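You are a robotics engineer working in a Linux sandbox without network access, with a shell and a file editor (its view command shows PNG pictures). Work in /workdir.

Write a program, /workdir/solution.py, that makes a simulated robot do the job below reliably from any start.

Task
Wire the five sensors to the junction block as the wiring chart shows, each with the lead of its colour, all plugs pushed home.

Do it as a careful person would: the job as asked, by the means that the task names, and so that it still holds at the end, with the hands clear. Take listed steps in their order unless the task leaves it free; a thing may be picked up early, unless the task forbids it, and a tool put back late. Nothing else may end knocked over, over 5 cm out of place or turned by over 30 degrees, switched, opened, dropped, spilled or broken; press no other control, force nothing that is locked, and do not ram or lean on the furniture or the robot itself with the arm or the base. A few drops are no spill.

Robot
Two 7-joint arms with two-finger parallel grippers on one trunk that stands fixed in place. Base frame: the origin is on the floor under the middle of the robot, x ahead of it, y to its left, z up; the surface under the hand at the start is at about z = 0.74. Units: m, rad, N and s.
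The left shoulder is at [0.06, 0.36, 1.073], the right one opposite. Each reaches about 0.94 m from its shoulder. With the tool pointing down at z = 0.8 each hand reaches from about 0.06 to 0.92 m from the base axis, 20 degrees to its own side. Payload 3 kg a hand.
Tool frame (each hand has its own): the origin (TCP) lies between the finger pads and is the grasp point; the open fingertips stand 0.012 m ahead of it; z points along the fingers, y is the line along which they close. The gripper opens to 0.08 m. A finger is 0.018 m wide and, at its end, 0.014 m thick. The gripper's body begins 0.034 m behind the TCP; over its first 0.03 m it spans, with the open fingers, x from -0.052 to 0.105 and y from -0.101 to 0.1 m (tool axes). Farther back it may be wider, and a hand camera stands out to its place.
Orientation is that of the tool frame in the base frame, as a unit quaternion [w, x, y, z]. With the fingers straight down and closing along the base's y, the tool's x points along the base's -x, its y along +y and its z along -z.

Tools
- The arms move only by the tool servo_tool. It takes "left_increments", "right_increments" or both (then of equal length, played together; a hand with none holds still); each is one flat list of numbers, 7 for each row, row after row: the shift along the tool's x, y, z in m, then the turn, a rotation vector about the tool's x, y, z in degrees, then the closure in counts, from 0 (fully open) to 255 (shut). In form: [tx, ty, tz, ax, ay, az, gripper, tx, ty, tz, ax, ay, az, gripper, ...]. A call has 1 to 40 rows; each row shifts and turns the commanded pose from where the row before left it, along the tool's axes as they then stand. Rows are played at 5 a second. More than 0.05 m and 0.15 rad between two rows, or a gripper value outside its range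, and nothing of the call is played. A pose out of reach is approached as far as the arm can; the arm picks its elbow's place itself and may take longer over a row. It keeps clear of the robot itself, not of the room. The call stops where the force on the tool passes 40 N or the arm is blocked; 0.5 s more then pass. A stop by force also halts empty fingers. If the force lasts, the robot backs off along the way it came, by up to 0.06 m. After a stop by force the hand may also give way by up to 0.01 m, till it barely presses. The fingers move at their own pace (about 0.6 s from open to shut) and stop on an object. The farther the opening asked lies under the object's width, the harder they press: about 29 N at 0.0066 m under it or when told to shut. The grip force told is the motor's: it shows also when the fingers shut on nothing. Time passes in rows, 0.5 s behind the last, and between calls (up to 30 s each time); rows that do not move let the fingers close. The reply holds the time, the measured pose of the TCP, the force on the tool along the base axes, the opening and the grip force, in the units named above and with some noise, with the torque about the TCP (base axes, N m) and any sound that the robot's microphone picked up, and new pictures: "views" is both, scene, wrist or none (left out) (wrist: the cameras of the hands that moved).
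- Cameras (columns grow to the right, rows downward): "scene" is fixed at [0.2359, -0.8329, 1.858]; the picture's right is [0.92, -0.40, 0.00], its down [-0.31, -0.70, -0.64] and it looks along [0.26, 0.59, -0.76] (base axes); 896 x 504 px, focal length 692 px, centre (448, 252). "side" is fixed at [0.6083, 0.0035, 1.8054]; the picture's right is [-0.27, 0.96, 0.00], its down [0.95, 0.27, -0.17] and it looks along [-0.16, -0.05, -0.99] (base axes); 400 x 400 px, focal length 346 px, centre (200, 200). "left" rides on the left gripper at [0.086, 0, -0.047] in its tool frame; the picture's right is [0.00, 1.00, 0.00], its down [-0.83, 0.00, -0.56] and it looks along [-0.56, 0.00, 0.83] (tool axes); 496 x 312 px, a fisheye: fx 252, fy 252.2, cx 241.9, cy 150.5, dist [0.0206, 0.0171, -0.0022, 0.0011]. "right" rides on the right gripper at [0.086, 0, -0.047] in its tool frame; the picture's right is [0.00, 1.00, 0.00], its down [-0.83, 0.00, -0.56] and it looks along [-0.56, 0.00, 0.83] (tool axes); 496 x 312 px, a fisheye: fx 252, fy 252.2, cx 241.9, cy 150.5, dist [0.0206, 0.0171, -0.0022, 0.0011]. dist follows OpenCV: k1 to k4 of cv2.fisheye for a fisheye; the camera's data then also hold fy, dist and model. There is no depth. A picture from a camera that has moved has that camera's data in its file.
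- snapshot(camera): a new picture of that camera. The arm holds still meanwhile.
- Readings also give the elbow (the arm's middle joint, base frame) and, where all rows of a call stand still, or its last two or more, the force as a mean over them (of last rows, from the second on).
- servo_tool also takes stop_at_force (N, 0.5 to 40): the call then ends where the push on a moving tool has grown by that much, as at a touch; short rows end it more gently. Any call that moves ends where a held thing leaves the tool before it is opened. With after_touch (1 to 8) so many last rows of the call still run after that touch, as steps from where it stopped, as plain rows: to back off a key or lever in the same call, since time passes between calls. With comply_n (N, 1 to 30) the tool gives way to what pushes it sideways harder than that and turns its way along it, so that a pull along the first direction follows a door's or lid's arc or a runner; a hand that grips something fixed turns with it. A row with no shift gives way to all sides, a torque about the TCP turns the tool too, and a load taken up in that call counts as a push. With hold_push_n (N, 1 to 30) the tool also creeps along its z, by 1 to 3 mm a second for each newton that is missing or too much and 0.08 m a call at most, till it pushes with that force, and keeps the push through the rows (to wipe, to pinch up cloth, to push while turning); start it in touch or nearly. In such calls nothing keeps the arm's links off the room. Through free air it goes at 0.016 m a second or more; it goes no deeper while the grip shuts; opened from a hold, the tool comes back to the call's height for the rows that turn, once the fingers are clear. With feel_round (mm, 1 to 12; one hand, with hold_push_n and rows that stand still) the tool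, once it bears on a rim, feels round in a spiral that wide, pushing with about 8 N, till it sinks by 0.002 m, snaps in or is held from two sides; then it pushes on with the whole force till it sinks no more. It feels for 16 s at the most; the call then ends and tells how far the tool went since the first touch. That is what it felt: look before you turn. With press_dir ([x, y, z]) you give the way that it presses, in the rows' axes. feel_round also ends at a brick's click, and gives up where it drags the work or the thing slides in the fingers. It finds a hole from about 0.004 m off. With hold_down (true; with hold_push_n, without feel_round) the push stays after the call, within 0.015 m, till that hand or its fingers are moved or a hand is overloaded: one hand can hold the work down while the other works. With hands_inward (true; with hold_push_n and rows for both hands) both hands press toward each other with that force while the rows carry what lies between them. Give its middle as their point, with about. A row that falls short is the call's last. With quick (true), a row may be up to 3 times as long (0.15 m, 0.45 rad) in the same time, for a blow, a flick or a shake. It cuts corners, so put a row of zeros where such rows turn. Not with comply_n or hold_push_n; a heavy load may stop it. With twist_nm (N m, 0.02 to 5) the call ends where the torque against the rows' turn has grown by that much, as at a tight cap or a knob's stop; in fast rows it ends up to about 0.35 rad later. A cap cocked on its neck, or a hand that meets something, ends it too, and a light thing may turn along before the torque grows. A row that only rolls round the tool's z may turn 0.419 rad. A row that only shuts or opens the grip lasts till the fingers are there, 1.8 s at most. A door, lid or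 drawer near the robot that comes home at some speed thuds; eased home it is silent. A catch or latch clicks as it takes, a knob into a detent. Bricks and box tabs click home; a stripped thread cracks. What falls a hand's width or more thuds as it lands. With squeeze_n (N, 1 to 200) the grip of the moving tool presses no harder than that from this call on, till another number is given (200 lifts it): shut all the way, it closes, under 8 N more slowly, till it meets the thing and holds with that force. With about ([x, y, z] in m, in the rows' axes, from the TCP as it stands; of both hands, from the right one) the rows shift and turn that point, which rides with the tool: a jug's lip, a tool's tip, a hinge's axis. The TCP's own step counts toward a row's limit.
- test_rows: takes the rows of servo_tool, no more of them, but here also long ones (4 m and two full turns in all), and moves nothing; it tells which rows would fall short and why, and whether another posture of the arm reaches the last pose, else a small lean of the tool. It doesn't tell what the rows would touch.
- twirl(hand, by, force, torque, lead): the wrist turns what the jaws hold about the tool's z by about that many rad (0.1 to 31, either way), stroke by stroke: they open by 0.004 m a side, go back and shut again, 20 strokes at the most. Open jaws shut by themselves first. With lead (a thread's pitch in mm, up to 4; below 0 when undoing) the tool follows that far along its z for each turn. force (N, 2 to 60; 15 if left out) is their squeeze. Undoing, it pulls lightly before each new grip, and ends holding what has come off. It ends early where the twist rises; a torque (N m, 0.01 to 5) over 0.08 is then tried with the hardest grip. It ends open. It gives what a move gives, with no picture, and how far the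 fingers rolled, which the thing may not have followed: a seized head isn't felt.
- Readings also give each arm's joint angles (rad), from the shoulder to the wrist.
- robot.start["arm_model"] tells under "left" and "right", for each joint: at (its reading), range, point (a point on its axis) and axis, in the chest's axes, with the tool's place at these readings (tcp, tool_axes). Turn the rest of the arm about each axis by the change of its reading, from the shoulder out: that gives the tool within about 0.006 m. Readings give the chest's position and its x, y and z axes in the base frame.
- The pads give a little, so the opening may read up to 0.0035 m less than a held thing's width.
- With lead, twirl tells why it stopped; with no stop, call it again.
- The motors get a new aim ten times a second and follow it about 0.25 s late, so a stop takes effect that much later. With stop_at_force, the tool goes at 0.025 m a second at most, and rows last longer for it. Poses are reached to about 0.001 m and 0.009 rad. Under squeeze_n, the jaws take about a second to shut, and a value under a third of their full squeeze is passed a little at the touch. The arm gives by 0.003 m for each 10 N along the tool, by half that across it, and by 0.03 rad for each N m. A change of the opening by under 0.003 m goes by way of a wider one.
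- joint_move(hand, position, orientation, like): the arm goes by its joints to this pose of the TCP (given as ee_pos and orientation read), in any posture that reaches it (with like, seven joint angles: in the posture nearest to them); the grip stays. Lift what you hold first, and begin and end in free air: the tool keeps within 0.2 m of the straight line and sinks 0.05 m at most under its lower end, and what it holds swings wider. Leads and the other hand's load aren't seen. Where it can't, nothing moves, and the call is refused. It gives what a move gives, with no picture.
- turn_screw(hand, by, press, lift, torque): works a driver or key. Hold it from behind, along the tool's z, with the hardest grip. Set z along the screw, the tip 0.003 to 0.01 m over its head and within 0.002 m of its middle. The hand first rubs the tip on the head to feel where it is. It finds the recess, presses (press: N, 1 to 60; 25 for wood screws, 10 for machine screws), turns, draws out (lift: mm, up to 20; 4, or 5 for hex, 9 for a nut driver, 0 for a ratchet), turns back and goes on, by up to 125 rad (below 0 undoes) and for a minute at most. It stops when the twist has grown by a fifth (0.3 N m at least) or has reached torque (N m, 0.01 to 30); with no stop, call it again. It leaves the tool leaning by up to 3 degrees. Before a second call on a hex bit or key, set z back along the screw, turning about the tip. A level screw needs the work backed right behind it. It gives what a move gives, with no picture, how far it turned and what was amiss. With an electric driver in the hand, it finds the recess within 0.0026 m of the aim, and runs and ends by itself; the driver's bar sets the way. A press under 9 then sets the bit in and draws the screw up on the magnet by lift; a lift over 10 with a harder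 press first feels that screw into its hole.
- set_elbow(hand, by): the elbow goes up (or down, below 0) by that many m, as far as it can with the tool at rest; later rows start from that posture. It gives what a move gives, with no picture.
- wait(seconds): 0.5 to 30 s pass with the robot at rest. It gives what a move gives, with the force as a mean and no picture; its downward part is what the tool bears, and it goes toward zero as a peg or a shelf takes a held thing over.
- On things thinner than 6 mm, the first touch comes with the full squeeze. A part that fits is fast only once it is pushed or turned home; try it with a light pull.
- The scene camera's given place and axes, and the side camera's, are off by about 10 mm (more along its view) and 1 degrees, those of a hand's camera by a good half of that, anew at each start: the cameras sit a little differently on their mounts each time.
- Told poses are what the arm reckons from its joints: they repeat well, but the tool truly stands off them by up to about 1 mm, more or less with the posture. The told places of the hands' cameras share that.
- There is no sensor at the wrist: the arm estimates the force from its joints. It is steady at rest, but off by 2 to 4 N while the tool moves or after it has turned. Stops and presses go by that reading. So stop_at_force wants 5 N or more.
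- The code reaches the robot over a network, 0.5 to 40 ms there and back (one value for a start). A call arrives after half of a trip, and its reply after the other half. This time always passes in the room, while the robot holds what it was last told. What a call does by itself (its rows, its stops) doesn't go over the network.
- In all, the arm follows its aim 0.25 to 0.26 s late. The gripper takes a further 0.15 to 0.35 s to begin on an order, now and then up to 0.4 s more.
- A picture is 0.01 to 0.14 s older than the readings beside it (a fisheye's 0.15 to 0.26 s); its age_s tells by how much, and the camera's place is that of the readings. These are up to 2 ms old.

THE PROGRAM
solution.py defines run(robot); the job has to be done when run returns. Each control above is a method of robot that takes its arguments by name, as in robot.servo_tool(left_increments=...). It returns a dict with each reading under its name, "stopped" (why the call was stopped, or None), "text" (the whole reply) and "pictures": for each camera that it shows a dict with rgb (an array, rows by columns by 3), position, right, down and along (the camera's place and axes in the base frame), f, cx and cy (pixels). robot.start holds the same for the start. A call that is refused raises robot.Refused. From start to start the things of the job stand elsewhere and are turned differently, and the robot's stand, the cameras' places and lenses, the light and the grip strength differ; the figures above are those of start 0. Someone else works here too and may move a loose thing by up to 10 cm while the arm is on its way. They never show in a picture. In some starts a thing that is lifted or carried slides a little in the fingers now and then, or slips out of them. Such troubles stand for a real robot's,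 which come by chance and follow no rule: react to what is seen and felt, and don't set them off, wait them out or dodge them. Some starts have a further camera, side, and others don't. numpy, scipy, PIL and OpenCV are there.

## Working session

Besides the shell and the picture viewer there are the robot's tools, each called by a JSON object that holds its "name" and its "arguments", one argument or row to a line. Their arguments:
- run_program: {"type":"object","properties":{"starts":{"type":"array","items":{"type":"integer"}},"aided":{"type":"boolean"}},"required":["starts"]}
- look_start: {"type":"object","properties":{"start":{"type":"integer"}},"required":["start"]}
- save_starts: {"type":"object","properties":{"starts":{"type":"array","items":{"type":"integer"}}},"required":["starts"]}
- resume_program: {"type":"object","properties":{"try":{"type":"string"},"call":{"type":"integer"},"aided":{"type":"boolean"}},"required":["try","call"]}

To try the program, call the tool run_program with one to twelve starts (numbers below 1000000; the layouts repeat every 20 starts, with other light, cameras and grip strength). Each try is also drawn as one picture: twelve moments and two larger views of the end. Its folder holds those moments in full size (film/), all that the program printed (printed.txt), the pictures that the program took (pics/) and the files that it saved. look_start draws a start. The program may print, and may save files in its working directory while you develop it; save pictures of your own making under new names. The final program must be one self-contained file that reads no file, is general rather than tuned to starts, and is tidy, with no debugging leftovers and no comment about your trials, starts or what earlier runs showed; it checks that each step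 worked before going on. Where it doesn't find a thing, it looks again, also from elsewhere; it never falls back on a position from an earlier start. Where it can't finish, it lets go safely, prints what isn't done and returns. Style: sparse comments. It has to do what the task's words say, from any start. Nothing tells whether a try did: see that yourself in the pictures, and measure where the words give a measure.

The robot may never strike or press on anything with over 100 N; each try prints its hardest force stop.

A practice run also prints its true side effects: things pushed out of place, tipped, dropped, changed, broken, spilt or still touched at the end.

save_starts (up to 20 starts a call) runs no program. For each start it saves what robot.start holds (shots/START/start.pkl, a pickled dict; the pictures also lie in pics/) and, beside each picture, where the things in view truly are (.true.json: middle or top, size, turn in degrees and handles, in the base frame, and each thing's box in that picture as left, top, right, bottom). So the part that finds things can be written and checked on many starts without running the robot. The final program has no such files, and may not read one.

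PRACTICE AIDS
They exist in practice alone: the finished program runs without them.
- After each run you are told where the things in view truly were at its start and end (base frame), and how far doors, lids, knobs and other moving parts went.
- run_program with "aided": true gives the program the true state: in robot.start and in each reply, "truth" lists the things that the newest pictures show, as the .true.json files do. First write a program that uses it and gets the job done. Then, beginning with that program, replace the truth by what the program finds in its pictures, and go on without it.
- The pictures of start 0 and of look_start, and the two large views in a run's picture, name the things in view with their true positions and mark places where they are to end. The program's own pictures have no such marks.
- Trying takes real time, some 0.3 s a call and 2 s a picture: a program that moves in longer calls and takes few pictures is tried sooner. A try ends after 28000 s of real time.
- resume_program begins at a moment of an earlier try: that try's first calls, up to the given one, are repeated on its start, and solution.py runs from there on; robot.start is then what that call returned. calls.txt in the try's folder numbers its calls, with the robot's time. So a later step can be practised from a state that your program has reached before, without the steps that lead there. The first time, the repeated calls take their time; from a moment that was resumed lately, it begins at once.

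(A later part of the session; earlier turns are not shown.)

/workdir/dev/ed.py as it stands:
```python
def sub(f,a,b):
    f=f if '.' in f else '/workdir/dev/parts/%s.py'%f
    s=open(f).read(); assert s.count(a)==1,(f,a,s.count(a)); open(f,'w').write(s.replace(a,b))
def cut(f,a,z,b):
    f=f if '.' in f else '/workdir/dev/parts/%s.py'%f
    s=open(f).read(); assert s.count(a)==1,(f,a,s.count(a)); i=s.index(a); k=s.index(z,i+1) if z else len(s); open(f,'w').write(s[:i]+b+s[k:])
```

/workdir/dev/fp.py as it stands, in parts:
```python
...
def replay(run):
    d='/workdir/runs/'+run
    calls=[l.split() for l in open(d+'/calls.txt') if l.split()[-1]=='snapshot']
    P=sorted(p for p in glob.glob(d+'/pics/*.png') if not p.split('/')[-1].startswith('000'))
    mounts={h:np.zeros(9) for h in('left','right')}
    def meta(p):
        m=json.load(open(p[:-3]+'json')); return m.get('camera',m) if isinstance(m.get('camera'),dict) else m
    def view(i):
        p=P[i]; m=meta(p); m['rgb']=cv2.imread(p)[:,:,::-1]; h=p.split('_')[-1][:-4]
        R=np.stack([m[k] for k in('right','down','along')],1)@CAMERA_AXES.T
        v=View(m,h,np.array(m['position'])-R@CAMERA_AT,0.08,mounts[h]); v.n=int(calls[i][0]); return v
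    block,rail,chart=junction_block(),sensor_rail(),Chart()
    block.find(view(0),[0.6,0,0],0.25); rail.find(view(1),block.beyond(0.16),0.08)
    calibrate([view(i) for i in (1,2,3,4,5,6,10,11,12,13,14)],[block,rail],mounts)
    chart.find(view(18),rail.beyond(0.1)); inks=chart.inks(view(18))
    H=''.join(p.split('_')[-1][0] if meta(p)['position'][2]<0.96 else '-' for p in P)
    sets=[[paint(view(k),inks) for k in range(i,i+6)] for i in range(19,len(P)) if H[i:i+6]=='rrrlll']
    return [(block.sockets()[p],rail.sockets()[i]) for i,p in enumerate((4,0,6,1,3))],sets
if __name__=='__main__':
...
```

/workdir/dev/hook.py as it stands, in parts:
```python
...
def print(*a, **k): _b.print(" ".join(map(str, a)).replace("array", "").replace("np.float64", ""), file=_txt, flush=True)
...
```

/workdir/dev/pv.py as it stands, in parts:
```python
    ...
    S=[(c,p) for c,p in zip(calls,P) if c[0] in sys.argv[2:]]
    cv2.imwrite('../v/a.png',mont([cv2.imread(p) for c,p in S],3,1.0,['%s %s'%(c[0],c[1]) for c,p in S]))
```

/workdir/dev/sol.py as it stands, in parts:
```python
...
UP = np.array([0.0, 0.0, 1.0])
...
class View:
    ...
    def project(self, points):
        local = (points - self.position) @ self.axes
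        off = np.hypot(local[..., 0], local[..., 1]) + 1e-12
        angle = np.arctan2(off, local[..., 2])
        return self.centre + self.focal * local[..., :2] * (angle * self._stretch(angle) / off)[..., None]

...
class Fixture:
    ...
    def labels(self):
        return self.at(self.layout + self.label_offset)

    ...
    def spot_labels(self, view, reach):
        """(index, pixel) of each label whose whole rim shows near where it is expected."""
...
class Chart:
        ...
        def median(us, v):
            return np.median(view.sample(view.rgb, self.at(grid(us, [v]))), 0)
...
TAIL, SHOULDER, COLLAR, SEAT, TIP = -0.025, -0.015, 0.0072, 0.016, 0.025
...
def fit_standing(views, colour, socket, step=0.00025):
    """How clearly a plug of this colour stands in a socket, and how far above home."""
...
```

```bash
cd /workdir/dev; sed -n 186,252p parts/p1.py; sed -n 1,135p parts/p2.py
```

```text
# ---------------------------------------------------------------- pictures

class View:
    """A picture of a hand camera. A mount holds the camera's shift and turn, then the arm's offset."""

    def __init__(self, picture, hand, told_position, gap, mount):
        self.hand = hand
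        self.rgb = np.asarray(picture['rgb'], np.float32)
        self.grey = self.rgb.mean(2)
        self.focal = np.array([picture['f'], picture.get('fy', picture['f'])])
        self.centre = np.array([picture['cx'], picture['cy']])
        self.dist = np.array(picture['dist'], float)
        self.told_axes = Rotation.from_matrix(
            np.stack([picture[k] for k in ('right', 'down', 'along')], 1)).as_matrix()
        tool_axes = self.told_axes @ CAMERA_AXES.T
        self.told_position = told_position + tool_axes @ CAMERA_AT
        self.remount(mount)
        self.clear = np.ones(self.grey.shape, np.float32)
        self.hide(finger_boxes(gap), told_position + mount[6:], tool_axes, 5)
        self.layers = self.vivid = None

    def remount(self, mount):
        self.position = self.told_position + self.told_axes @ mount[:3] + mount[6:]
        self.axes = self.told_axes @ Rotation.from_rotvec(mount[3:6]).as_matrix()

    def refer_to(self, pose):
        """From now on, points are given in the axes of a tool that had this pose."""
        self.position, self.axes = (self.position - pose[:3]) @ axes_of(pose), axes_of(pose).T @ self.axes

    def hide(self, boxes, position, axes, border):
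        for b in boxes:
            hull = cv2.convexHull(np.round(self.project(corners([b]) @ axes.T + position)).astype(np.int32))
            cv2.fillConvexPoly(self.clear, hull, 0)
            cv2.polylines(self.clear, [hull], True, 0, border)

    def _stretch(self, angle):
        a, k = angle * angle, self.dist
        return 1 + a * (k[0] + a * (k[1] + a * (k[2] + a * k[3])))

    def project(self, points):
        local = (points - self.position) @ self.axes
        off = np.hypot(local[..., 0], local[..., 1]) + 1e-12
        angle = np.arctan2(off, local[..., 2])
        return self.centre + self.focal * local[..., :2] * (angle * self._stretch(angle) / off)[..., None]

    def rays(self, pixels):
        flat = (np.asarray(pixels, float) - self.centre) / self.focal
        angle = radius = length(flat)
        for _ in range(6):
            angle = radius / self._stretch(angle)
        local = np.concatenate([unit(flat) * np.sin(angle)[..., None], np.cos(angle)[..., None]], -1)
        return local @ self.axes.T

    def sample(self, image, points):
        """An image's values at points of the room; zero outside the picture."""
        pixels = np.clip(self.project(points), -9, 9999).reshape(-1, 2).astype(np.float32)
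        count = len(pixels)
        pixels = np.resize(pixels, (count // 1024 + 1, 1024, 2))
        values = cv2.remap(image, pixels, None, cv2.INTER_LINEAR)
        return values.reshape(-1, *image.shape[2:])[:count].reshape(points.shape[:-1] + image.shape[2:])

    def patch(self, image, middle, across, down, half, step):
        """A flat rectangle of the room as an upright picture."""
        u, v = (np.arange(-round(h / step), round(h / step) + 1) * step for h in half)
        return self.sample(image, middle + u[None, :, None] * across + v[:, None, None] * down)


# ---------------------------------------------------------------- block, rail and chart

class Fixture:
    """A row or grid of upright sockets, each with a white label in front of it."""

    def __init__(self, sockets, height, label_offset, label_half, faces):
        self.layout = np.array(sockets, float)
        self.height = height
        self.label_offset = np.array([label_offset, 0.0])
        self.label_half = np.array(label_half)
        self.faces = faces
        self.place = None
        self.floor = BENCH_Z

    @property
    def ahead(self):
        return toward(self.place[2])

    @property
    def left(self):
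        return toward(self.place[2] + 90)

    def at(self, flat):
        flat = np.asarray(flat, float)
        origin = np.r_[self.place[:2], self.floor + self.height]
        return origin + flat[..., :1] * self.ahead + flat[..., 1:] * self.left

    def beyond(self, distance):
        return np.r_[self.at([distance, 0])[:2], self.place[2]]

    def sockets(self):
        return self.at(self.layout)

    def labels(self):
        return self.at(self.layout + self.label_offset)

    def stencil(self, flat):
        """1 on the labels, -1 on the dark faces round them."""
        shade = np.zeros(flat.shape[:-1], np.float32)
        for middle, half in self.faces:
            shade[(np.abs(flat - middle) < half).all(-1)] = -1
        for middle in self.layout:
            shade[length(flat - middle) < 0.008] = 0
            shade[(np.abs(flat - middle - self.label_offset) < self.label_half[::-1]).all(-1)] = 1
        return shade

    def find(self, view, near, slack):
        """Look for the place (x, y, heading) in a view from above; returns the labels' contrast there."""
        step, size = 0.002, 70
        reach = slack + size * step
        middle = np.r_[near[:2], self.floor + self.height]
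        picture = view.patch(view.grey * view.clear, middle, [0, 1, 0], [1, 0, 0], (reach, reach), step)
        shade = np.log(np.maximum(picture, 0.3 * np.median(view.grey)))
        spots = cv2.morphologyEx(shade, cv2.MORPH_TOPHAT, np.ones((13, 13)))
        cells = grid(*[np.arange(-size, size + 1) * step] * 2).reshape(2 * size + 1, -1, 2)
        best = (None, -1.0)
        for heading in near[2] + np.arange(-30, 31, 2.0):
            stencil = self.stencil(cells @ spin(UP, np.radians(heading))[:2, :2])
            weights = (stencil > 0) / np.sum(stencil > 0) - (stencil < 0) / np.sum(stencil < 0)
            match = cv2.matchTemplate(spots, weights.astype(np.float32), cv2.TM_CCORR)
            _, value, _, (column, row) = cv2.minMaxLoc(match)
            if value > best[1]:
                best = (np.r_[middle[:2] + (np.array([row, column]) + size) * step - reach, heading], value)
        self.place = best[0]
        return best[1]

    def spot_labels(self, view, reach):
        """(index, pixel) of each label whose whole rim shows near where it is expected."""
        step, rim = 0.00025, 5
        w, h = np.round(self.label_half / step).astype(int)
        u, v = np.meshgrid(np.arange(-w - rim, w + rim + 1), np.arange(-h - rim, h + rim + 1))
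        sides = []
        for inward, along in ((w - u, abs(v) < h), (w + u, abs(v) < h), (h - v, abs(u) < w), (h + v, abs(u) < w)):
            edge = np.sign(inward) * (abs(inward) <= rim) * along
            sides.append((edge / np.sum(edge > 0)).astype(np.float32))
        half = np.array([w + rim, h + rim]) * step + reach
        found = []
        for index, middle in enumerate(self.labels()):
            frame = (-self.left, -self.ahead)
            shade = np.log(view.patch(view.grey, middle, *frame, half, step) + 0.3 * np.median(view.grey))
            edges = np.array([cv2.matchTemplate(shade, side, cv2.TM_CCORR) for side in sides])
            match = edges.mean(0) + np.sort(edges, 0)[1]
            row, column = np.unravel_index(np.argmax(match), match.shape)
            seen = middle + (column * step - reach) * frame[0] + (row * step - reach) * frame[1]
            inside = 0 < min(row, column) and max(row, column) < len(match) - 1
            whole = view.patch(view.clear, seen, *frame, self.label_half + 0.002, 0.002).min() > 0.9
            if inside and whole and edges[:, row, column].min() > 0.08 and match[row, column] > 0.35:
                found.append((index, view.project(seen)))
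        return found


def junction_block():
    ports = [(x, y) for x in (0.025, -0.025) for y in (0.072, 0.024, -0.024, -0.072)]
    return Fixture(ports, 0.032, -0.0165, (0.0112, 0.0067), [((-0.0035, 0), (0.0465, 0.102))])


def sensor_rail():
    sensors = [(0.0, y) for y in (0.12, 0.06, 0.0, -0.06, -0.12)]
    return Fixture(sensors, 0.058, -0.015, (0.0102, 0.0057), [((-0.005, y), (0.0165, 0.014)) for _, y in sensors])


def calibrate(views, fixtures, mounts):
    """Fit the fixtures' places and the hands' mounts to the labels. Returns the error in pixels."""
    hands = sorted(mounts)
    doubt = np.tile(np.repeat([0.005, 0.012, 0.0007], 3), 2)

    def misses(x):
        for hand, mount in zip(hands, x[:18].reshape(2, 9)):
            mounts[hand][:] = mount
        for fixture, place in zip(fixtures, x[19:25].reshape(2, 3)):
            fixture.place, fixture.floor = place.copy(), x[18]
        for view in views:
            view.remount(mounts[view.hand])
        slack = x[25:].reshape(-1, 3)
        return np.concatenate([(views[v].project(fixture.labels()[index] + slack[v]) - pixels).ravel()
                               for v, fixture, index, pixels in sightings])

    def residuals(x):
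        miss = misses(x) / 0.3
        miss = np.sign(miss) * np.sqrt(2 * (np.hypot(1, miss) - 1))
        return np.r_[miss, x[:18] / doubt, (x[18] - BENCH_Z) / 0.002, x[25:] / 0.0003]

    x = np.r_[np.concatenate([mounts[hand] for hand in hands]), fixtures[0].floor,
              np.concatenate([f.place for f in fixtures]), np.zeros(3 * len(views))]
    for reach in (0.016, 0.004, 0.002):
        sightings = []
        for (v, view), fixture in itertools.product(enumerate(views), fixtures):
            found = fixture.spot_labels(view, reach)
            if len(found) > 1:
                sightings.append((v, fixture, [f[0] for f in found], np.array([f[1] for f in found])))
        if any(sum(views[v].hand == hand and f is fixture for v, f, _, _ in sightings) < 2
               for hand in hands for fixture in fixtures):
            return np.inf
        x = least_squares(residuals, x, x_scale='jac', max_nfev=40).x
        error = np.median(np.abs(misses(x)))
```

```bash
cd /workdir/dev; cat parts/p4.py
```

```text
# ---------------------------------------------------------------- arms

OPEN, LOOSE = 0.08, 0.026
SWING_ROWS = 6


class Drive:
    """Plays the rows of one arm or both, and keeps the newest readings."""

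    def __init__(self, robot):
        self.robot, self.reading = robot, dict(robot.start)
        self.popped = False

    def heard(self, sound):
        return sound in self.reading['text']

    def play(self, rows, **options):
        """Returns why the rows were stopped, if they were."""
        for first in range(0, max(map(len, rows.values())), 40):
            increments = {f'{arm.hand}_increments': np.ravel(its[first:first + 40]).tolist()
                          for arm, its in rows.items()}
            try:
                self.reading.update(self.robot.servo_tool(**increments, **options))
            except self.robot.Refused as why:
                self.reading.update(stopped=f'refused: {why}', text='')
            self.popped |= self.heard('pop')
            if self.reading['stopped'] or 'out of reach' in self.reading['text']:
                return self.reading['stopped'] or 'an arm fell short'
        return None

    def move(self, ways, speed=0.2, rest=0, calm=False, **options):
        """Take arms through equally many poses each. A calm move doesn't set a hanging lead swinging."""
        paths = {arm: way_through([arm.pose, *poses], 40) for arm, poses in ways.items()}
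        steps = np.array([arm.rows(path) for arm, path in paths.items()])
        shares = np.maximum(length(steps[..., :3]) / (0.2 * speed), length(steps[..., 3:6]) / 8).max(0)
        marks = np.r_[0, np.cumsum(shares + 1e-7)]
        beat = next(pace(n) for n in itertools.count(1) if pace(n).sum() >= marks[-1])
        beat = np.r_[0, np.convolve(beat, np.ones(SWING_ROWS if calm else 1)), [0] * rest]
        ticks = np.cumsum(beat) / beat.sum() * marks[-1]
        return self.play({arm: arm.rows(np.stack([np.interp(ticks, marks, column) for column in path.T], 1))
                          for arm, path in paths.items()}, **options)


def pace(count):
    """Relative lengths of so many rows, short at both ends."""
    rows = np.arange(count) + 0.5
    return np.minimum(np.minimum(rows, count - rows) / 2.0, 1.0)


class Arm:
    def __init__(self, drive, hand):
        robot = drive.robot
        self.robot, self.drive, self.hand, self.reading = robot, drive, hand, drive.reading
        self.side = 1 if hand == 'left' else -1
        model = robot.start['arm_model'][hand]
        chest, turn = np.array(robot.start['chest position']), np.array(robot.start['chest axes'])
        self.zero, self.limits = np.array(model['at']), np.array(model['range']).T
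        self.pivots = np.array(model['point'] + [model['tcp']]) @ turn + chest
        self.hinges = unit(np.array(model['axis']) @ turn)
        self.tool = (np.array(model['tool_axes']) @ turn).T
        self.mount = np.zeros(9)
        self.closure = 0
        self.hold = None
        self.rest = np.array([0.55, 0.68 * self.side, 1.05, 180, 0, 0])

    def read(self, name):
        return np.array(self.reading[f'{self.hand}_{name}'], float)

    @property
    def gap(self):
        return float(self.read('finger_gap'))

    @property
    def has_plug(self):
        return 0.0105 < self.gap < 0.0145

    @property
    def pose(self):
        position = self.read('ee_pos') + self.mount[6:]
        angles = angles_of(Rotation.from_quat(np.roll(self.read('orientation'), -1)).as_matrix())
        wound = 180 + bearing(position - self.pivots[0]) + self.side * np.degrees(self.read('joint angles')[6])
        return np.r_[position, wound + wrap(angles[0] - wound), angles[1:]]

    def unwound(self, poses):
        """The same poses, with headings counted so that they lie in the wrist's range."""
        poses = np.array(poses, float)
        middle = 180 + bearing(poses[..., :3] - self.pivots[0]) + self.side * np.degrees(self.limits[:, 6].mean())
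        poses[..., 3] = middle + wrap(poses[..., 3] - middle)
        return poses

    def chain(self, joints):
        """Points on the joints' axes (the TCP last), those axes, and the tool's axes."""
        turn = np.broadcast_to(np.eye(3), (len(joints), 3, 3))
        points, hinges = [np.tile(self.pivots[0], (len(joints), 1))], []
        for i in range(7):
            hinges.append(turn @ self.hinges[i])
            turn = turn @ spin(self.hinges[i], joints[:, i] - self.zero[i])
            points.append(points[-1] + turn @ (self.pivots[i + 1] - self.pivots[i]))
        return np.stack(points, 1), np.stack(hinges, 1), turn @ self.tool

    def postures(self, poses):
        """Elbow-up joint angles for poses, and their room to the limits (below 0: out of reach)."""
        poses = np.atleast_2d(poses)
        goal = axes_of(poses)
        reach = poses[:, :3] - 0.2 * goal[:, :, 2] - self.pivots[0]
        joints = np.tile([0, 0.3, 0, 2.0, 0, 0.9, 0.0], (len(poses), 1))
        joints[:, 0] = -self.side * np.radians(bearing(reach))
        joints[:, 6] = self.side * np.radians(poses[:, 3] - 180 - bearing(reach))
        low, high = self.limits
        for turn in range(45):
            joints = np.clip(joints, low, high)
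            points, hinges, axes = self.chain(joints)
            error = np.c_[poses[:, :3] - points[:, 7],
                          0.3 * Rotation.from_matrix(goal @ axes.transpose(0, 2, 1)).as_rotvec()]
            slopes = np.concatenate([np.cross(hinges, points[:, 7:] - points[:, :7]), 0.3 * hinges], 2)
            ease = 0.5 * (np.maximum(low + 0.4 - joints, 0) - np.maximum(joints - high + 0.4, 0))
            ease[:, 2] -= 0.03 * joints[:, 2]
            ease *= turn < 38
            rest = error - np.einsum('nij,ni->nj', slopes, ease)
            pull = np.linalg.solve(slopes.transpose(0, 2, 1) @ slopes + 3e-4 * np.eye(6), rest[..., None])
            change = (slopes @ pull)[..., 0] + ease
            joints = joints + change / np.maximum(1, np.abs(change).max(1, keepdims=True) / 0.3)
        room = np.c_[joints - low, high - joints, joints[:, 3] - 0.65,
                     np.maximum(joints[:, 5] + 0.1, 0.1)].min(1)
        return joints, np.where(length(error) < 0.002, room, -1.0)

    def rows(self, poses):
        poses = np.asarray(poses)
        axes = axes_of(poses)
        shifts = np.einsum('nji,nj->ni', axes[:-1], np.diff(poses[:, :3], axis=0))
        turns = Rotation.from_matrix(axes[:-1].transpose(0, 2, 1) @ axes[1:]).as_rotvec(degrees=True)
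        return np.c_[shifts, turns, np.full(len(shifts), self.closure)]

    def move(self, *poses, **options):
        return self.drive.move({self: poses}, **options)

    def stay(self, rows, **options):
        return self.drive.play({self: [[0] * 6 + [self.closure]] * rows}, **options)

    def raise_elbow(self):
        wanted = self.chain(self.postures(self.pose)[0])[0][0, 3]
        if wanted[2] - self.read('elbow')[2] > 0.025:
            with contextlib.suppress(self.robot.Refused):
                self.reading.update(self.robot.set_elbow(hand=self.hand, by=0.1))

    def twist(self):
        """How far the joints are from the usual posture."""
        return np.abs(self.postures(self.pose)[0][0] - self.read('joint angles')).max()

    def straighten(self, tolerance):
        """Bring the elbow back to its usual place; only where there is free air all round."""
        if self.twist() > tolerance:
            self.swing(self.pose)

    def swing(self, pose):
        turn = np.roll(Rotation.from_matrix(axes_of(pose)).as_quat(), 1)
        with contextlib.suppress(self.robot.Refused):
            self.reading.update(self.robot.joint_move(
                hand=self.hand, position=(pose[:3] - self.mount[6:]).tolist(), orientation=turn.tolist(),
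                like=self.postures(pose)[0][0].tolist()))

    def jaws(self, gap, rows=0, **options):
        """Set the opening, at once or, with no rows to wait, along with the next move."""
        self.closure = round(255 * (1 - gap / OPEN))
        self.stay(rows, **options)

    def look(self):
        picture = self.robot.snapshot(camera=self.hand)['pictures'][self.hand]
        return View(picture, self.hand, self.read('ee_pos'), self.gap, self.mount)


def viewpoint(target, distance, angles):
    """Poses whose hand camera has the target a little above the middle of its picture."""
    sight = CAMERA_AXES @ [0, -0.08, 1.0]
    return pose_with(CAMERA_AT + np.multiply.outer(distance, sight), target, angles)
```

```bash
cd /workdir/dev; cat > ov.py <<'EOF'
from fp import *
import fp
S,sets=replay(sys.argv[1]); V=sets[int(sys.argv[2])]
ims=[]
for v in V:
    P=np.array([s for p in S for s in p]); c=v.project(P.mean(0)+0.015*UP); k=2.6
    x0,y0=int(c[0]-85),int(c[1]-80)
    im=cv2.warpAffine(v.rgb[:,:,::-1].astype(np.uint8),np.array([[k,0,-k*x0],[0,k,-k*y0]],float),(442,416),flags=cv2.INTER_CUBIC)
    im=np.clip(255*(im/255.)**0.7,0,255).astype(np.uint8)
    for s in P:
        for h,col in ((0,(0,0,255)),(SEAT-COLLAR,(255,255,0)),(SEAT-SHOULDER,(255,255,0))):
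            q=(v.project(s+h*UP)-[x0,y0])*k; cv2.circle(im,(int(q[0]),int(q[1])),1,col,-1)
    ims.append(im)
    print(v.n,' '.join('%s%d %.1f(%.1f)'%('yogpb'[c],e,1000*r[1],r[0]) for c,s in enumerate(S) for e in(0,1) for r in [fit_standing([v],c,s[e])]))
cv2.imwrite('../v/a.png',np.vstack([np.hstack(ims[:3]),np.hstack(ims[3:])]))
EOF
python3 ov.py 053_start308 0
```

```text
515 y0 5.2(0.6) y1 4.2(0.8) o0 -1.0(-0.1) o1 3.5(0.8) g0 4.2(0.8) g1 3.4(0.4) p0 3.9(0.9) p1 4.0(1.0) b0 5.5(0.7) b1 3.4(0.7)
517 y0 6.5(0.9) y1 6.0(0.8) o0 5.8(1.0) o1 4.8(0.8) g0 6.5(0.8) g1 5.0(0.4) p0 6.4(1.0) p1 5.5(1.1) b0 6.2(0.5) b1 4.8(0.7)
519 y0 7.2(0.9) y1 5.2(0.2) o0 6.8(1.0) o1 5.5(0.9) g0 7.5(0.9) g1 10.0(0.4) p0 7.2(1.0) p1 5.7(1.1) b0 7.2(0.6) b1 5.0(0.3)
523 y0 1.2(0.9) y1 0.5(1.0) o0 0.5(0.9) o1 0.0(1.0) g0 1.2(0.3) g1 0.8(0.9) p0 7.0(0.4) p1 0.0(0.9) b0 -1.0(0.2) b1 0.5(0.4)
525 y0 1.2(1.0) y1 0.2(0.9) o0 0.5(1.0) o1 -0.2(1.0) g0 1.0(0.8) g1 0.0(0.9) p0 0.9(1.0) p1 -0.0(0.9) b0 -1.0(0.2) b1 -0.5(0.0)
527 y0 1.2(1.0) y1 0.3(0.7) o0 0.5(1.0) o1 -0.3(0.8) g0 1.5(0.8) g1 -0.0(0.7) p0 0.3(0.0) p1 0.5(1.1) b0 -1.0(0.4) b1 -1.0(0.7)
```

View /workdir/v/a.png

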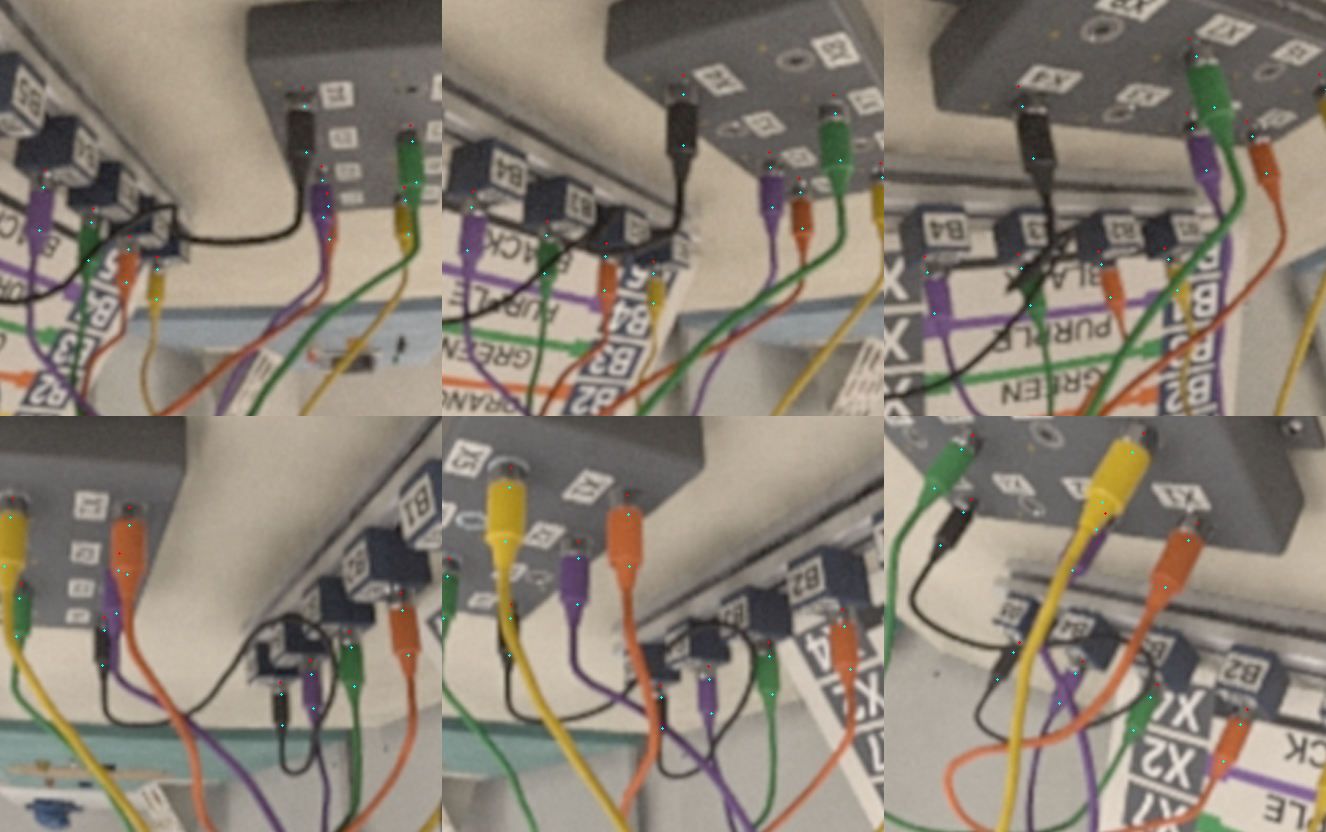

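```bash
cd /workdir/dev; cat > e.py <<'EOF'
from ed import *
sub('fp.py',"    return [(block","    globals().update(VIEW=view,BLOCK=block,RAIL=rail,MOUNTS=mounts,PICS=P,META=meta,INKS=inks)\n    return [(block")
EOF
python3 e.py; cat > t.py <<'EOF'
from fp import *
import fp
S,sets=replay(sys.argv[1])
np.set_printoptions(precision=1,suppress=True,linewidth=200)
print({k:1000*v for k,v in fp.MOUNTS.items()},fp.BLOCK.floor)
print({k:v for k,v in fp.META(fp.PICS[30]).items()})
for i,p in enumerate(fp.PICS):
    v=fp.VIEW(i)
    if v.hand!='right': continue
    out=[]
    for f in (fp.BLOCK,fp.RAIL):
        F=f.spot_labels(v,0.016)
        if len(F)>2: out.append((len(F),np.median([px-v.project(f.labels()[k]) for k,px in F],0).round(1).tolist()))
    if out: print(v.n,round(fp.META(p).get('age_s',0),2),(1000*v.position).round(),out)
EOF
python3 t.py 053_start308
```

```text
{'left': array([-0.5,  5. , 10.6, -8.4, -0.9, 10. ,  0.1, -0.5,  0.1]), 'right': array([ 0.3,  3.6,  5.6, -1.4, 10.9,  3.8, -0.1,  0.5, -0.2])} 0.7404405528277936
{'position': [0.6303, 0.0743, 1.1908], 'right': [0.9964, -0.0854, -0.001], 'down': [-0.0452, -0.5368, 0.8425], 'along': [-0.0725, -0.8394, -0.5386], 'f': 252.0, 'cx': 241.9, 'cy': 150.5, 'fy': 252.2, 'dist': [0.0206, 0.0171, -0.0022, 0.0011], 'model': 'fisheye', 'age_s': 0.215}
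3 0.25 [ 540.   -0. 1132.] [(8, [-0.7, -1.4]), (5, [-0.8, -1.2])]
5 0.22 [ 564.  -58. 1125.] [(5, [-0.4, -0.3])]
7 0.22 [529. -59. 916.] [(8, [-0.4, -0.4])]
9 0.24 [634. -56. 955.] [(5, [-0.3, 0.0])]
11 0.25 [ 599. -170.  979.] [(8, [-0.1, 0.8]), (4, [0.3, 0.1])]
13 0.25 [406. -58. 986.] [(8, [-0.3, -0.3])]
15 0.22 [572.  84. 957.] [(8, [0.7, 0.3]), (4, [1.1, 0.3])]
21 0.23 [ 603. -368. 1061.] [(3, [0.1, -1.8])]
46 0.24 [ 371. -326.  976.] [(4, [2.0, -1.8])]
48 0.22 [ 456. -335.  980.] [(3, [0.8, -1.8])]
93 0.23 [ 504. -149. 1045.] [(4, [2.8, -1.0]), (4, [2.5, -1.7])]
96 0.23 [ 498.  -97. 1047.] [(5, [1.0, -2.3])]
109 0.25 [ 588. -258. 1134.] [(5, [1.3, -2.1]), (3, [1.2, -2.1])]
112 0.24 [ 588. -258. 1134.] [(5, [1.3, -2.1]), (3, [1.2, -2.1])]
175 0.22 [ 504. -210. 1045.] [(4, [3.4, -0.4]), (3, [3.1, -1.1])]
178 0.25 [ 497. -156. 1047.] [(4, [2.8, -2.2])]
191 0.22 [ 589. -319. 1134.] [(3, [1.1, -1.6])]
194 0.24 [ 589. -319. 1134.] [(3, [1.0, -1.7])]
296 0.23 [ 589. -199. 1133.] [(8, [1.1, -2.0]), (3, [0.9, -2.0])]
299 0.22 [ 589. -199. 1133.] [(8, [1.2, -2.0]), (4, [1.1, -2.0])]
317 0.22 [ 589. -198. 1133.] [(8, [1.3, -1.8]), (4, [1.0, -1.9])]
320 0.23 [ 589. -198. 1133.] [(8, [1.2, -1.8]), (4, [1.1, -1.8])]
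332 0.23 [ 505.  -89. 1045.] [(4, [3.4, -1.1]), (4, [2.9, -1.8])]
335 0.25 [ 498.  -37. 1046.] [(4, [1.7, -2.3]), (4, [0.4, -2.0])]
387 0.24 [ 590. -139. 1133.] [(8, [0.9, -1.6]), (3, [0.7, -1.5])]
390 0.25 [ 590. -139. 1133.] [(8, [0.9, -1.9]), (3, [0.8, -1.8])]
401 0.22 [ 505.  -28. 1044.] [(3, [2.4, -1.2]), (4, [2.0, -1.8])]
404 0.24 [ 497.   23. 1048.] [(5, [0.6, -1.3]), (5, [0.5, -1.8])]
420 0.23 [ 554. -256. 1052.] [(3, [0.6, -3.1])]
469 0.24 [ 588.  -79. 1133.] [(6, [3.0, -2.4])]
472 0.22 [ 588.  -79. 1133.] [(6, [3.0, -2.3])]
483 0.24 [ 589.  -79. 1133.] [(6, [0.7, -2.0])]
486 0.23 [ 589.  -79. 1133.] [(6, [0.8, -1.9])]
499 0.24 [ 505.   31. 1045.] [(3, [1.3, -1.9])]
502 0.23 [ 497.   83. 1047.] [(4, [0.7, -0.9]), (3, [0.2, -1.5])]
519 0.23 [ 402. -258.  898.] [(3, [2.7, 5.8])]
590 0.23 [ 402. -258.  898.] [(3, [3.5, 3.8])]
637 0.23 [ 402. -258.  896.] [(3, [4.0, 3.6])]
673 0.23 [ 402. -259.  898.] [(3, [4.3, 3.7])]
697 0.24 [ 504. -208. 1044.] [(4, [3.6, -0.5])]
700 0.22 [ 498. -157. 1047.] [(3, [2.9, -2.3])]
726 0.23 [ 504. -209. 1045.] [(4, [3.3, -0.7]), (3, [2.9, -1.4])]
729 0.24 [ 497. -156. 1046.] [(3, [2.5, -2.4])]
762 0.24 [ 402. -259.  898.] [(3, [4.3, 3.8])]
819 0.24 [ 402. -258.  898.] [(3, [4.5, 4.4])]
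867 0.24 [ 403. -259.  898.] [(3, [3.6, 3.3])]
902 0.23 [ 402. -258.  897.] [(3, [4.1, 3.2])]
```

```bash
cd /workdir/dev; sed -i "s/if v.hand!='right': continue/if v.hand!=sys.argv[2] or v.n>int(sys.argv[3]) and v.position[2]>0.96: continue/; /META(fp.PICS\[30\])/d" t.py; python3 t.py 053_start308 left 200 | head -24;  python3 t.py 053_start309 right 200; python3 t.py 040_start268 right 200 | head -20
```

```text
{'left': array([-0.5,  5. , 10.6, -8.4, -0.9, 10. ,  0.1, -0.5,  0.1]), 'right': array([ 0.3,  3.6,  5.6, -1.4, 10.9,  3.8, -0.1,  0.5, -0.2])} 0.7404405528277936
24 0.19 [530. -61. 913.] [(8, [-0.4, -0.4])]
26 0.19 [641. -75. 953.] [(5, [0.2, 0.5])]
28 0.21 [600.  48. 977.] [(8, [0.0, 0.3]), (4, [0.2, -0.2])]
30 0.2 [410. -61. 984.] [(8, [0.2, -0.4])]
32 0.21 [ 573. -198.  954.] [(8, [-0.2, 0.1]), (4, [-0.1, -0.2])]
36 0.21 [ 465.  173. 1043.] [(3, [0.5, -0.0])]
38 0.19 [ 604.  248. 1055.] [(3, [-0.3, -0.6])]
71 0.22 [ 448.  -14. 1190.] [(3, [-0.3, -0.1])]
94 0.2 [ 592.   31. 1130.] [(8, [-0.7, -0.2]), (4, [-0.4, -0.3])]
97 0.21 [ 593.   31. 1130.] [(8, [-0.7, -0.2]), (4, [-0.4, -0.3])]
108 0.2 [ 508.  -77. 1043.] [(3, [-0.4, 0.5]), (4, [-0.3, -0.0])]
111 0.2 [ 502. -126. 1045.] [(6, [0.0, 0.3]), (5, [-0.0, -0.1])]
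176 0.2 [ 593.  -29. 1130.] [(6, [-0.6, -0.0]), (4, [-0.4, -0.0])]
179 0.2 [ 593.  -29. 1130.] [(6, [-0.6, -0.0]), (4, [-0.4, -0.0])]
190 0.22 [ 508. -137. 1042.] [(3, [-0.4, 0.1])]
193 0.19 [ 502. -188. 1045.] [(6, [-0.6, 0.0]), (4, [-0.5, -0.5])]
525 0.19 [470. 223. 903.] [(3, [-1.0, 0.0])]
527 0.21 [401. 160. 900.] [(4, [-0.3, 0.1])]
595 0.22 [470. 224. 904.] [(3, [-0.3, -0.5])]
597 0.19 [402. 159. 900.] [(4, [-0.4, 0.2])]
642 0.22 [470. 223. 903.] [(3, [-0.2, -0.1])]
644 0.21 [401. 159. 900.] [(4, [-0.3, 0.2])]
678 0.22 [470. 224. 904.] [(3, [0.1, -0.4])]
{'left': array([ 6.6,  0.3,  6.1, -0.4, -0.7, -0.5, -0.1,  0.5, -0.4]), 'right': array([ 1.9,  0.3,  3.4, -8.8,  0.4,  2.3,  0.1, -0.5,  0.4])} 0.740233377949558
3 0.25 [ 538.    0. 1134.] [(8, [-0.9, -0.2]), (4, [-0.8, -0.3])]
5 0.23 [ 513.   49. 1126.] [(5, [-0.5, 0.0])]
7 0.25 [479.  48. 918.] [(8, [-0.8, -0.4])]
9 0.25 [584.  48. 957.] [(5, [0.4, 0.9])]
11 0.24 [551. -69. 980.] [(8, [0.3, 0.4]), (3, [0.6, 0.4])]
13 0.25 [354.  48. 986.] [(8, [0.0, -0.1])]
15 0.24 [525. 193. 956.] [(8, [0.5, -1.2]), (4, [0.0, -0.5])]
21 0.22 [ 556. -259. 1063.] [(3, [-1.0, -0.1])]
45 0.23 [439. -14. 964.] [(5, [-1.3, -0.5])]
47 0.23 [ 354. -135.  974.] [(7, [-1.3, -0.9])]
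49 0.24 [ 438. -145.  978.] [(7, [-1.0, -0.0])]
51 0.23 [408. -74. 886.] [(4, [-2.8, -2.0])]
70 0.24 [ 539. -157. 1135.] [(4, [0.1, -0.1])]
73 0.23 [ 539. -157. 1135.] [(4, [0.1, 0.1])]
84 0.23 [ 453.  -48. 1045.] [(4, [0.2, 0.2]), (3, [0.4, -0.4])]
87 0.23 [ 446.    6. 1046.] [(5, [-0.3, -0.6])]
138 0.24 [ 452. -109. 1045.] [(4, [0.4, 0.3])]
141 0.23 [ 447.  -53. 1047.] [(4, [0.1, -0.3])]
313 0.25 [ 571. -118.  886.] [(3, [-1.4, 0.9])]
378 0.22 [ 352. -160.  896.] [(3, [0.7, 0.6])]
{'left': array([ -5.8,  -1.7,   5.3,  -4.2,   2.8, -10.1,   0.2,  -0.1,  -0.2]), 'right': array([ 5.9, -3.2, 11.8, -0.5, -1.5,  4.3, -0.2,  0.1,  0.2])} 0.7404813185511331
3 0.23 [ 536.    7. 1124.] [(8, [-0.1, 0.2]), (5, [-0.2, 0.0])]
5 0.2 [ 570.  -52. 1116.] [(5, [0.2, -0.0])]
7 0.22 [532. -52. 910.] [(8, [-0.2, 0.4])]
9 0.21 [634. -50. 947.] [(5, [0.0, 0.0])]
11 0.21 [ 602. -171.  971.] [(8, [0.0, 0.1]), (5, [0.2, -0.1])]
13 0.21 [413. -51. 976.] [(8, [-0.1, -0.3])]
15 0.23 [584.  87. 947.] [(8, [0.0, 0.1]), (4, [0.1, -0.2])]
19 0.21 [ 473. -281. 1042.] [(3, [-0.6, -0.9])]
21 0.21 [ 612. -356. 1056.] [(3, [-0.9, 0.1])]
46 0.22 [ 374. -316.  969.] [(5, [-0.7, -0.0])]
48 0.22 [ 457. -322.  971.] [(3, [-0.2, -0.1])]
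83 0.23 [ 449.  -14. 1204.] [(3, [0.3, -0.2])]
84 0.23 [ 449.  -14. 1204.] [(3, [0.1, -0.1])]
93 0.2 [ 500. -137. 1040.] [(4, [0.1, -0.1]), (5, [-0.2, -0.5])]
96 0.22 [ 500.  -84. 1041.] [(5, [-0.5, -0.7])]
109 0.21 [ 584. -246. 1133.] [(8, [-0.0, -0.2]), (4, [-0.2, -0.3])]
112 0.22 [ 584. -246. 1133.] [(8, [-0.1, -0.3]), (4, [-0.3, -0.3])]
140 0.22 [ 449.  -13. 1206.] [(3, [0.0, 0.2])]
141 0.2 [ 449.  -13. 1206.] [(3, [0.1, -0.2])]
```

```bash
cd /workdir/dev; grep -n "def climb" -A14 parts/p1.py; grep -n "def grid" -A4 parts/p1.py; sed -n 135,142p parts/p2.py; cat lg.py | head -40; cat au.py | head -50; ls -la sol.py; cat build.py
```

```text
122:def climb(score, start, steps, rounds=5):
123-    """Pattern search for the maximum of a score that takes many points at once."""
124-    steps = np.array(steps, float)
125-    moves = grid(*[(0, -1, 1)] * len(steps))
126-    moves = moves[np.abs(moves).sum(1) <= 2]
127-    at = np.array(start, float)
128-    for _ in range(rounds):
129-        for _ in range(12):
130-            values = score(at + moves * steps)
131-            best = np.argmax(values)
132-            at = at + moves[best] * steps
133-            if best == 0:
134-                break
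135-        steps /= 2
136-    return at, values[best]
64:def grid(*ranges):
65-    return np.stack(np.meshgrid(*ranges, indexing='ij'), -1).reshape(-1, len(ranges)).astype(float)
66-
67-
68-def spin(axis, angle):
        error = np.median(np.abs(misses(x)))
    return error


class Chart:
    """The sloping card: five rows of a sensor's tag, a coloured line and a port's tag."""
    SIZE = (0.42, 0.30)
    SLOPE = 60.0
import pickle,sys,glob,numpy as np,cv2
sys.path.insert(0,'/workdir/dev')
from mont import mont
import sol
from sol import *
np.set_printoptions(suppress=True, precision=4, linewidth=200)
def load(run):
    out=[]
    with open(f'/workdir/runs/{run}/log.pkl','rb') as f:
        while True:
            try: out.append(pickle.load(f))
            except (EOFError,pickle.UnpicklingError): return out
def views_of(log,mounts=None):
    vs=[]
    for e in log:
        if e['kind']=='call' and e['name']=='snapshot' and e['kw']['camera'] in('left','right'):
            h=e['kw']['camera']; v=View(e['out']['pictures'][h],h,np.array(e['last'][h+'_ee_pos']),e['last'][h+'_finger_gap'],mounts[h] if mounts else np.zeros(9))
            v.truth=e['out'].get('truth'); v.last=e['last']; v.n=e['n']; vs.append(v)
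    return vs
def bgr(v): return np.ascontiguousarray(v.rgb[:,:,::-1].astype(np.uint8))
def crop(v,p,half=28,k=5,layer=None,draw=True):
    c=v.project(p.centre); M=np.array([[k,0,half*k-k*c[0]],[0,k,half*k-k*c[1]]])
    src=bgr(v) if layer is None else cv2.cvtColor(np.clip(v.layers[layer][...,0]*200,0,255).astype(np.uint8),cv2.COLOR_GRAY2BGR)
    im=cv2.warpAffine(src,M,(int(2*half*k),)*2,flags=cv2.INTER_CUBIC)
    if draw:
        s=unit(p.centre-v.position); a=unit(np.cross(p.axis,s)); n=np.cross(p.axis,a); F=np.stack([p.axis,a,n,-n*np.sign(p.axis@s)])
        for o,col in ((sol.PAINTED,(255,0,255)),(sol.METAL,(255,255,0))):
            for q in v.project(p.centre+o[:,:4]@F): cv2.circle(im,tuple(np.round(M@np.r_[q,1]).astype(int)),1,col,-1)
    return im
NAMES=['yellow','orange','green','purple','black']
def job_of(log):
    class R: start=log[0]['start']
    sol.debug=lambda *a: None
    j=Job(R); c=[x for x in log if x['kind']=='cal'][0]
    for a in j.arms.values(): a.mount[:]=c['mounts'][a.hand]
    j.block.place,j.rail.place,j.chart.place,j.inks=c['block'],c['rail'],c['chart'],c['inks']; j.block.floor=j.rail.floor=c['floor']
    j.room=Room(j.block,j.rail,j.chart); j.mounts=c['mounts']
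    j.leads=[Lead(i,NAMES[i],j.block.sockets()[p],j.rail.sockets()[i]) for i,p in enumerate((4,0,6,1,3))]
    return j
def scans_of(log,j):
from lg import *
import os,re
def audits(pats):
    """(name, job, six views, true rises in mm) for every audit."""
    for pat in pats:
      for run in sorted(glob.glob('/workdir/runs/'+pat)):
        run=run.split('/')[-1]; f=f'/tmp/au2_{run}.pkl'
        if not os.path.exists(f):
            log=load(run); sets=[]
            for n in [int(l.split()[0]) for l in open(f'/workdir/runs/{run}/out.txt') if ' audit ' in l]:
                sets.append([x for x in log if x['kind']=='call' and x['name']=='snapshot' and x['n']<=n][-6:])
            pickle.dump(([log[0]]+[x for x in log if x['kind']=='cal'],sets),open(f,'wb'))
        log,sets=pickle.load(open(f,'rb')); j=job_of(log)
        for S in sets:
            V=[paint(v,j.inks) for v in views_of(S,j.mounts)]; T=[]
            for l in j.leads:
                t=truths(V,l.colour)
                for k,s in enumerate(l.sockets):
                    near=t[length((t-s)[:,:2])<0.004]
                    T.append((near[0,2]-(0.7873,0.8133)[k])*1000 if len(near) else np.nan if len(t)==2 else 0)
            yield run[1:3]+'_'+run[9:]+':%d'%S[-1]['n'],j,V,np.array(T)
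-rw-r--r-- 1 agent agent 95059 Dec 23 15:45 sol.py
import sys,glob
src=''.join(open(f).read() for f in sorted(glob.glob('/workdir/dev/parts/p*.py')))
open('/workdir/dev/sol.py','w').write(src)
if len(sys.argv)==1: src=''.join(l for l in src.splitlines(True) if not l.strip().startswith('debug('))
for a in sys.argv[1:]: src+=open('/workdir/dev/'+a).read()
open('/workdir/solution.py','w').write(src)
compile(src,'s','exec')
```

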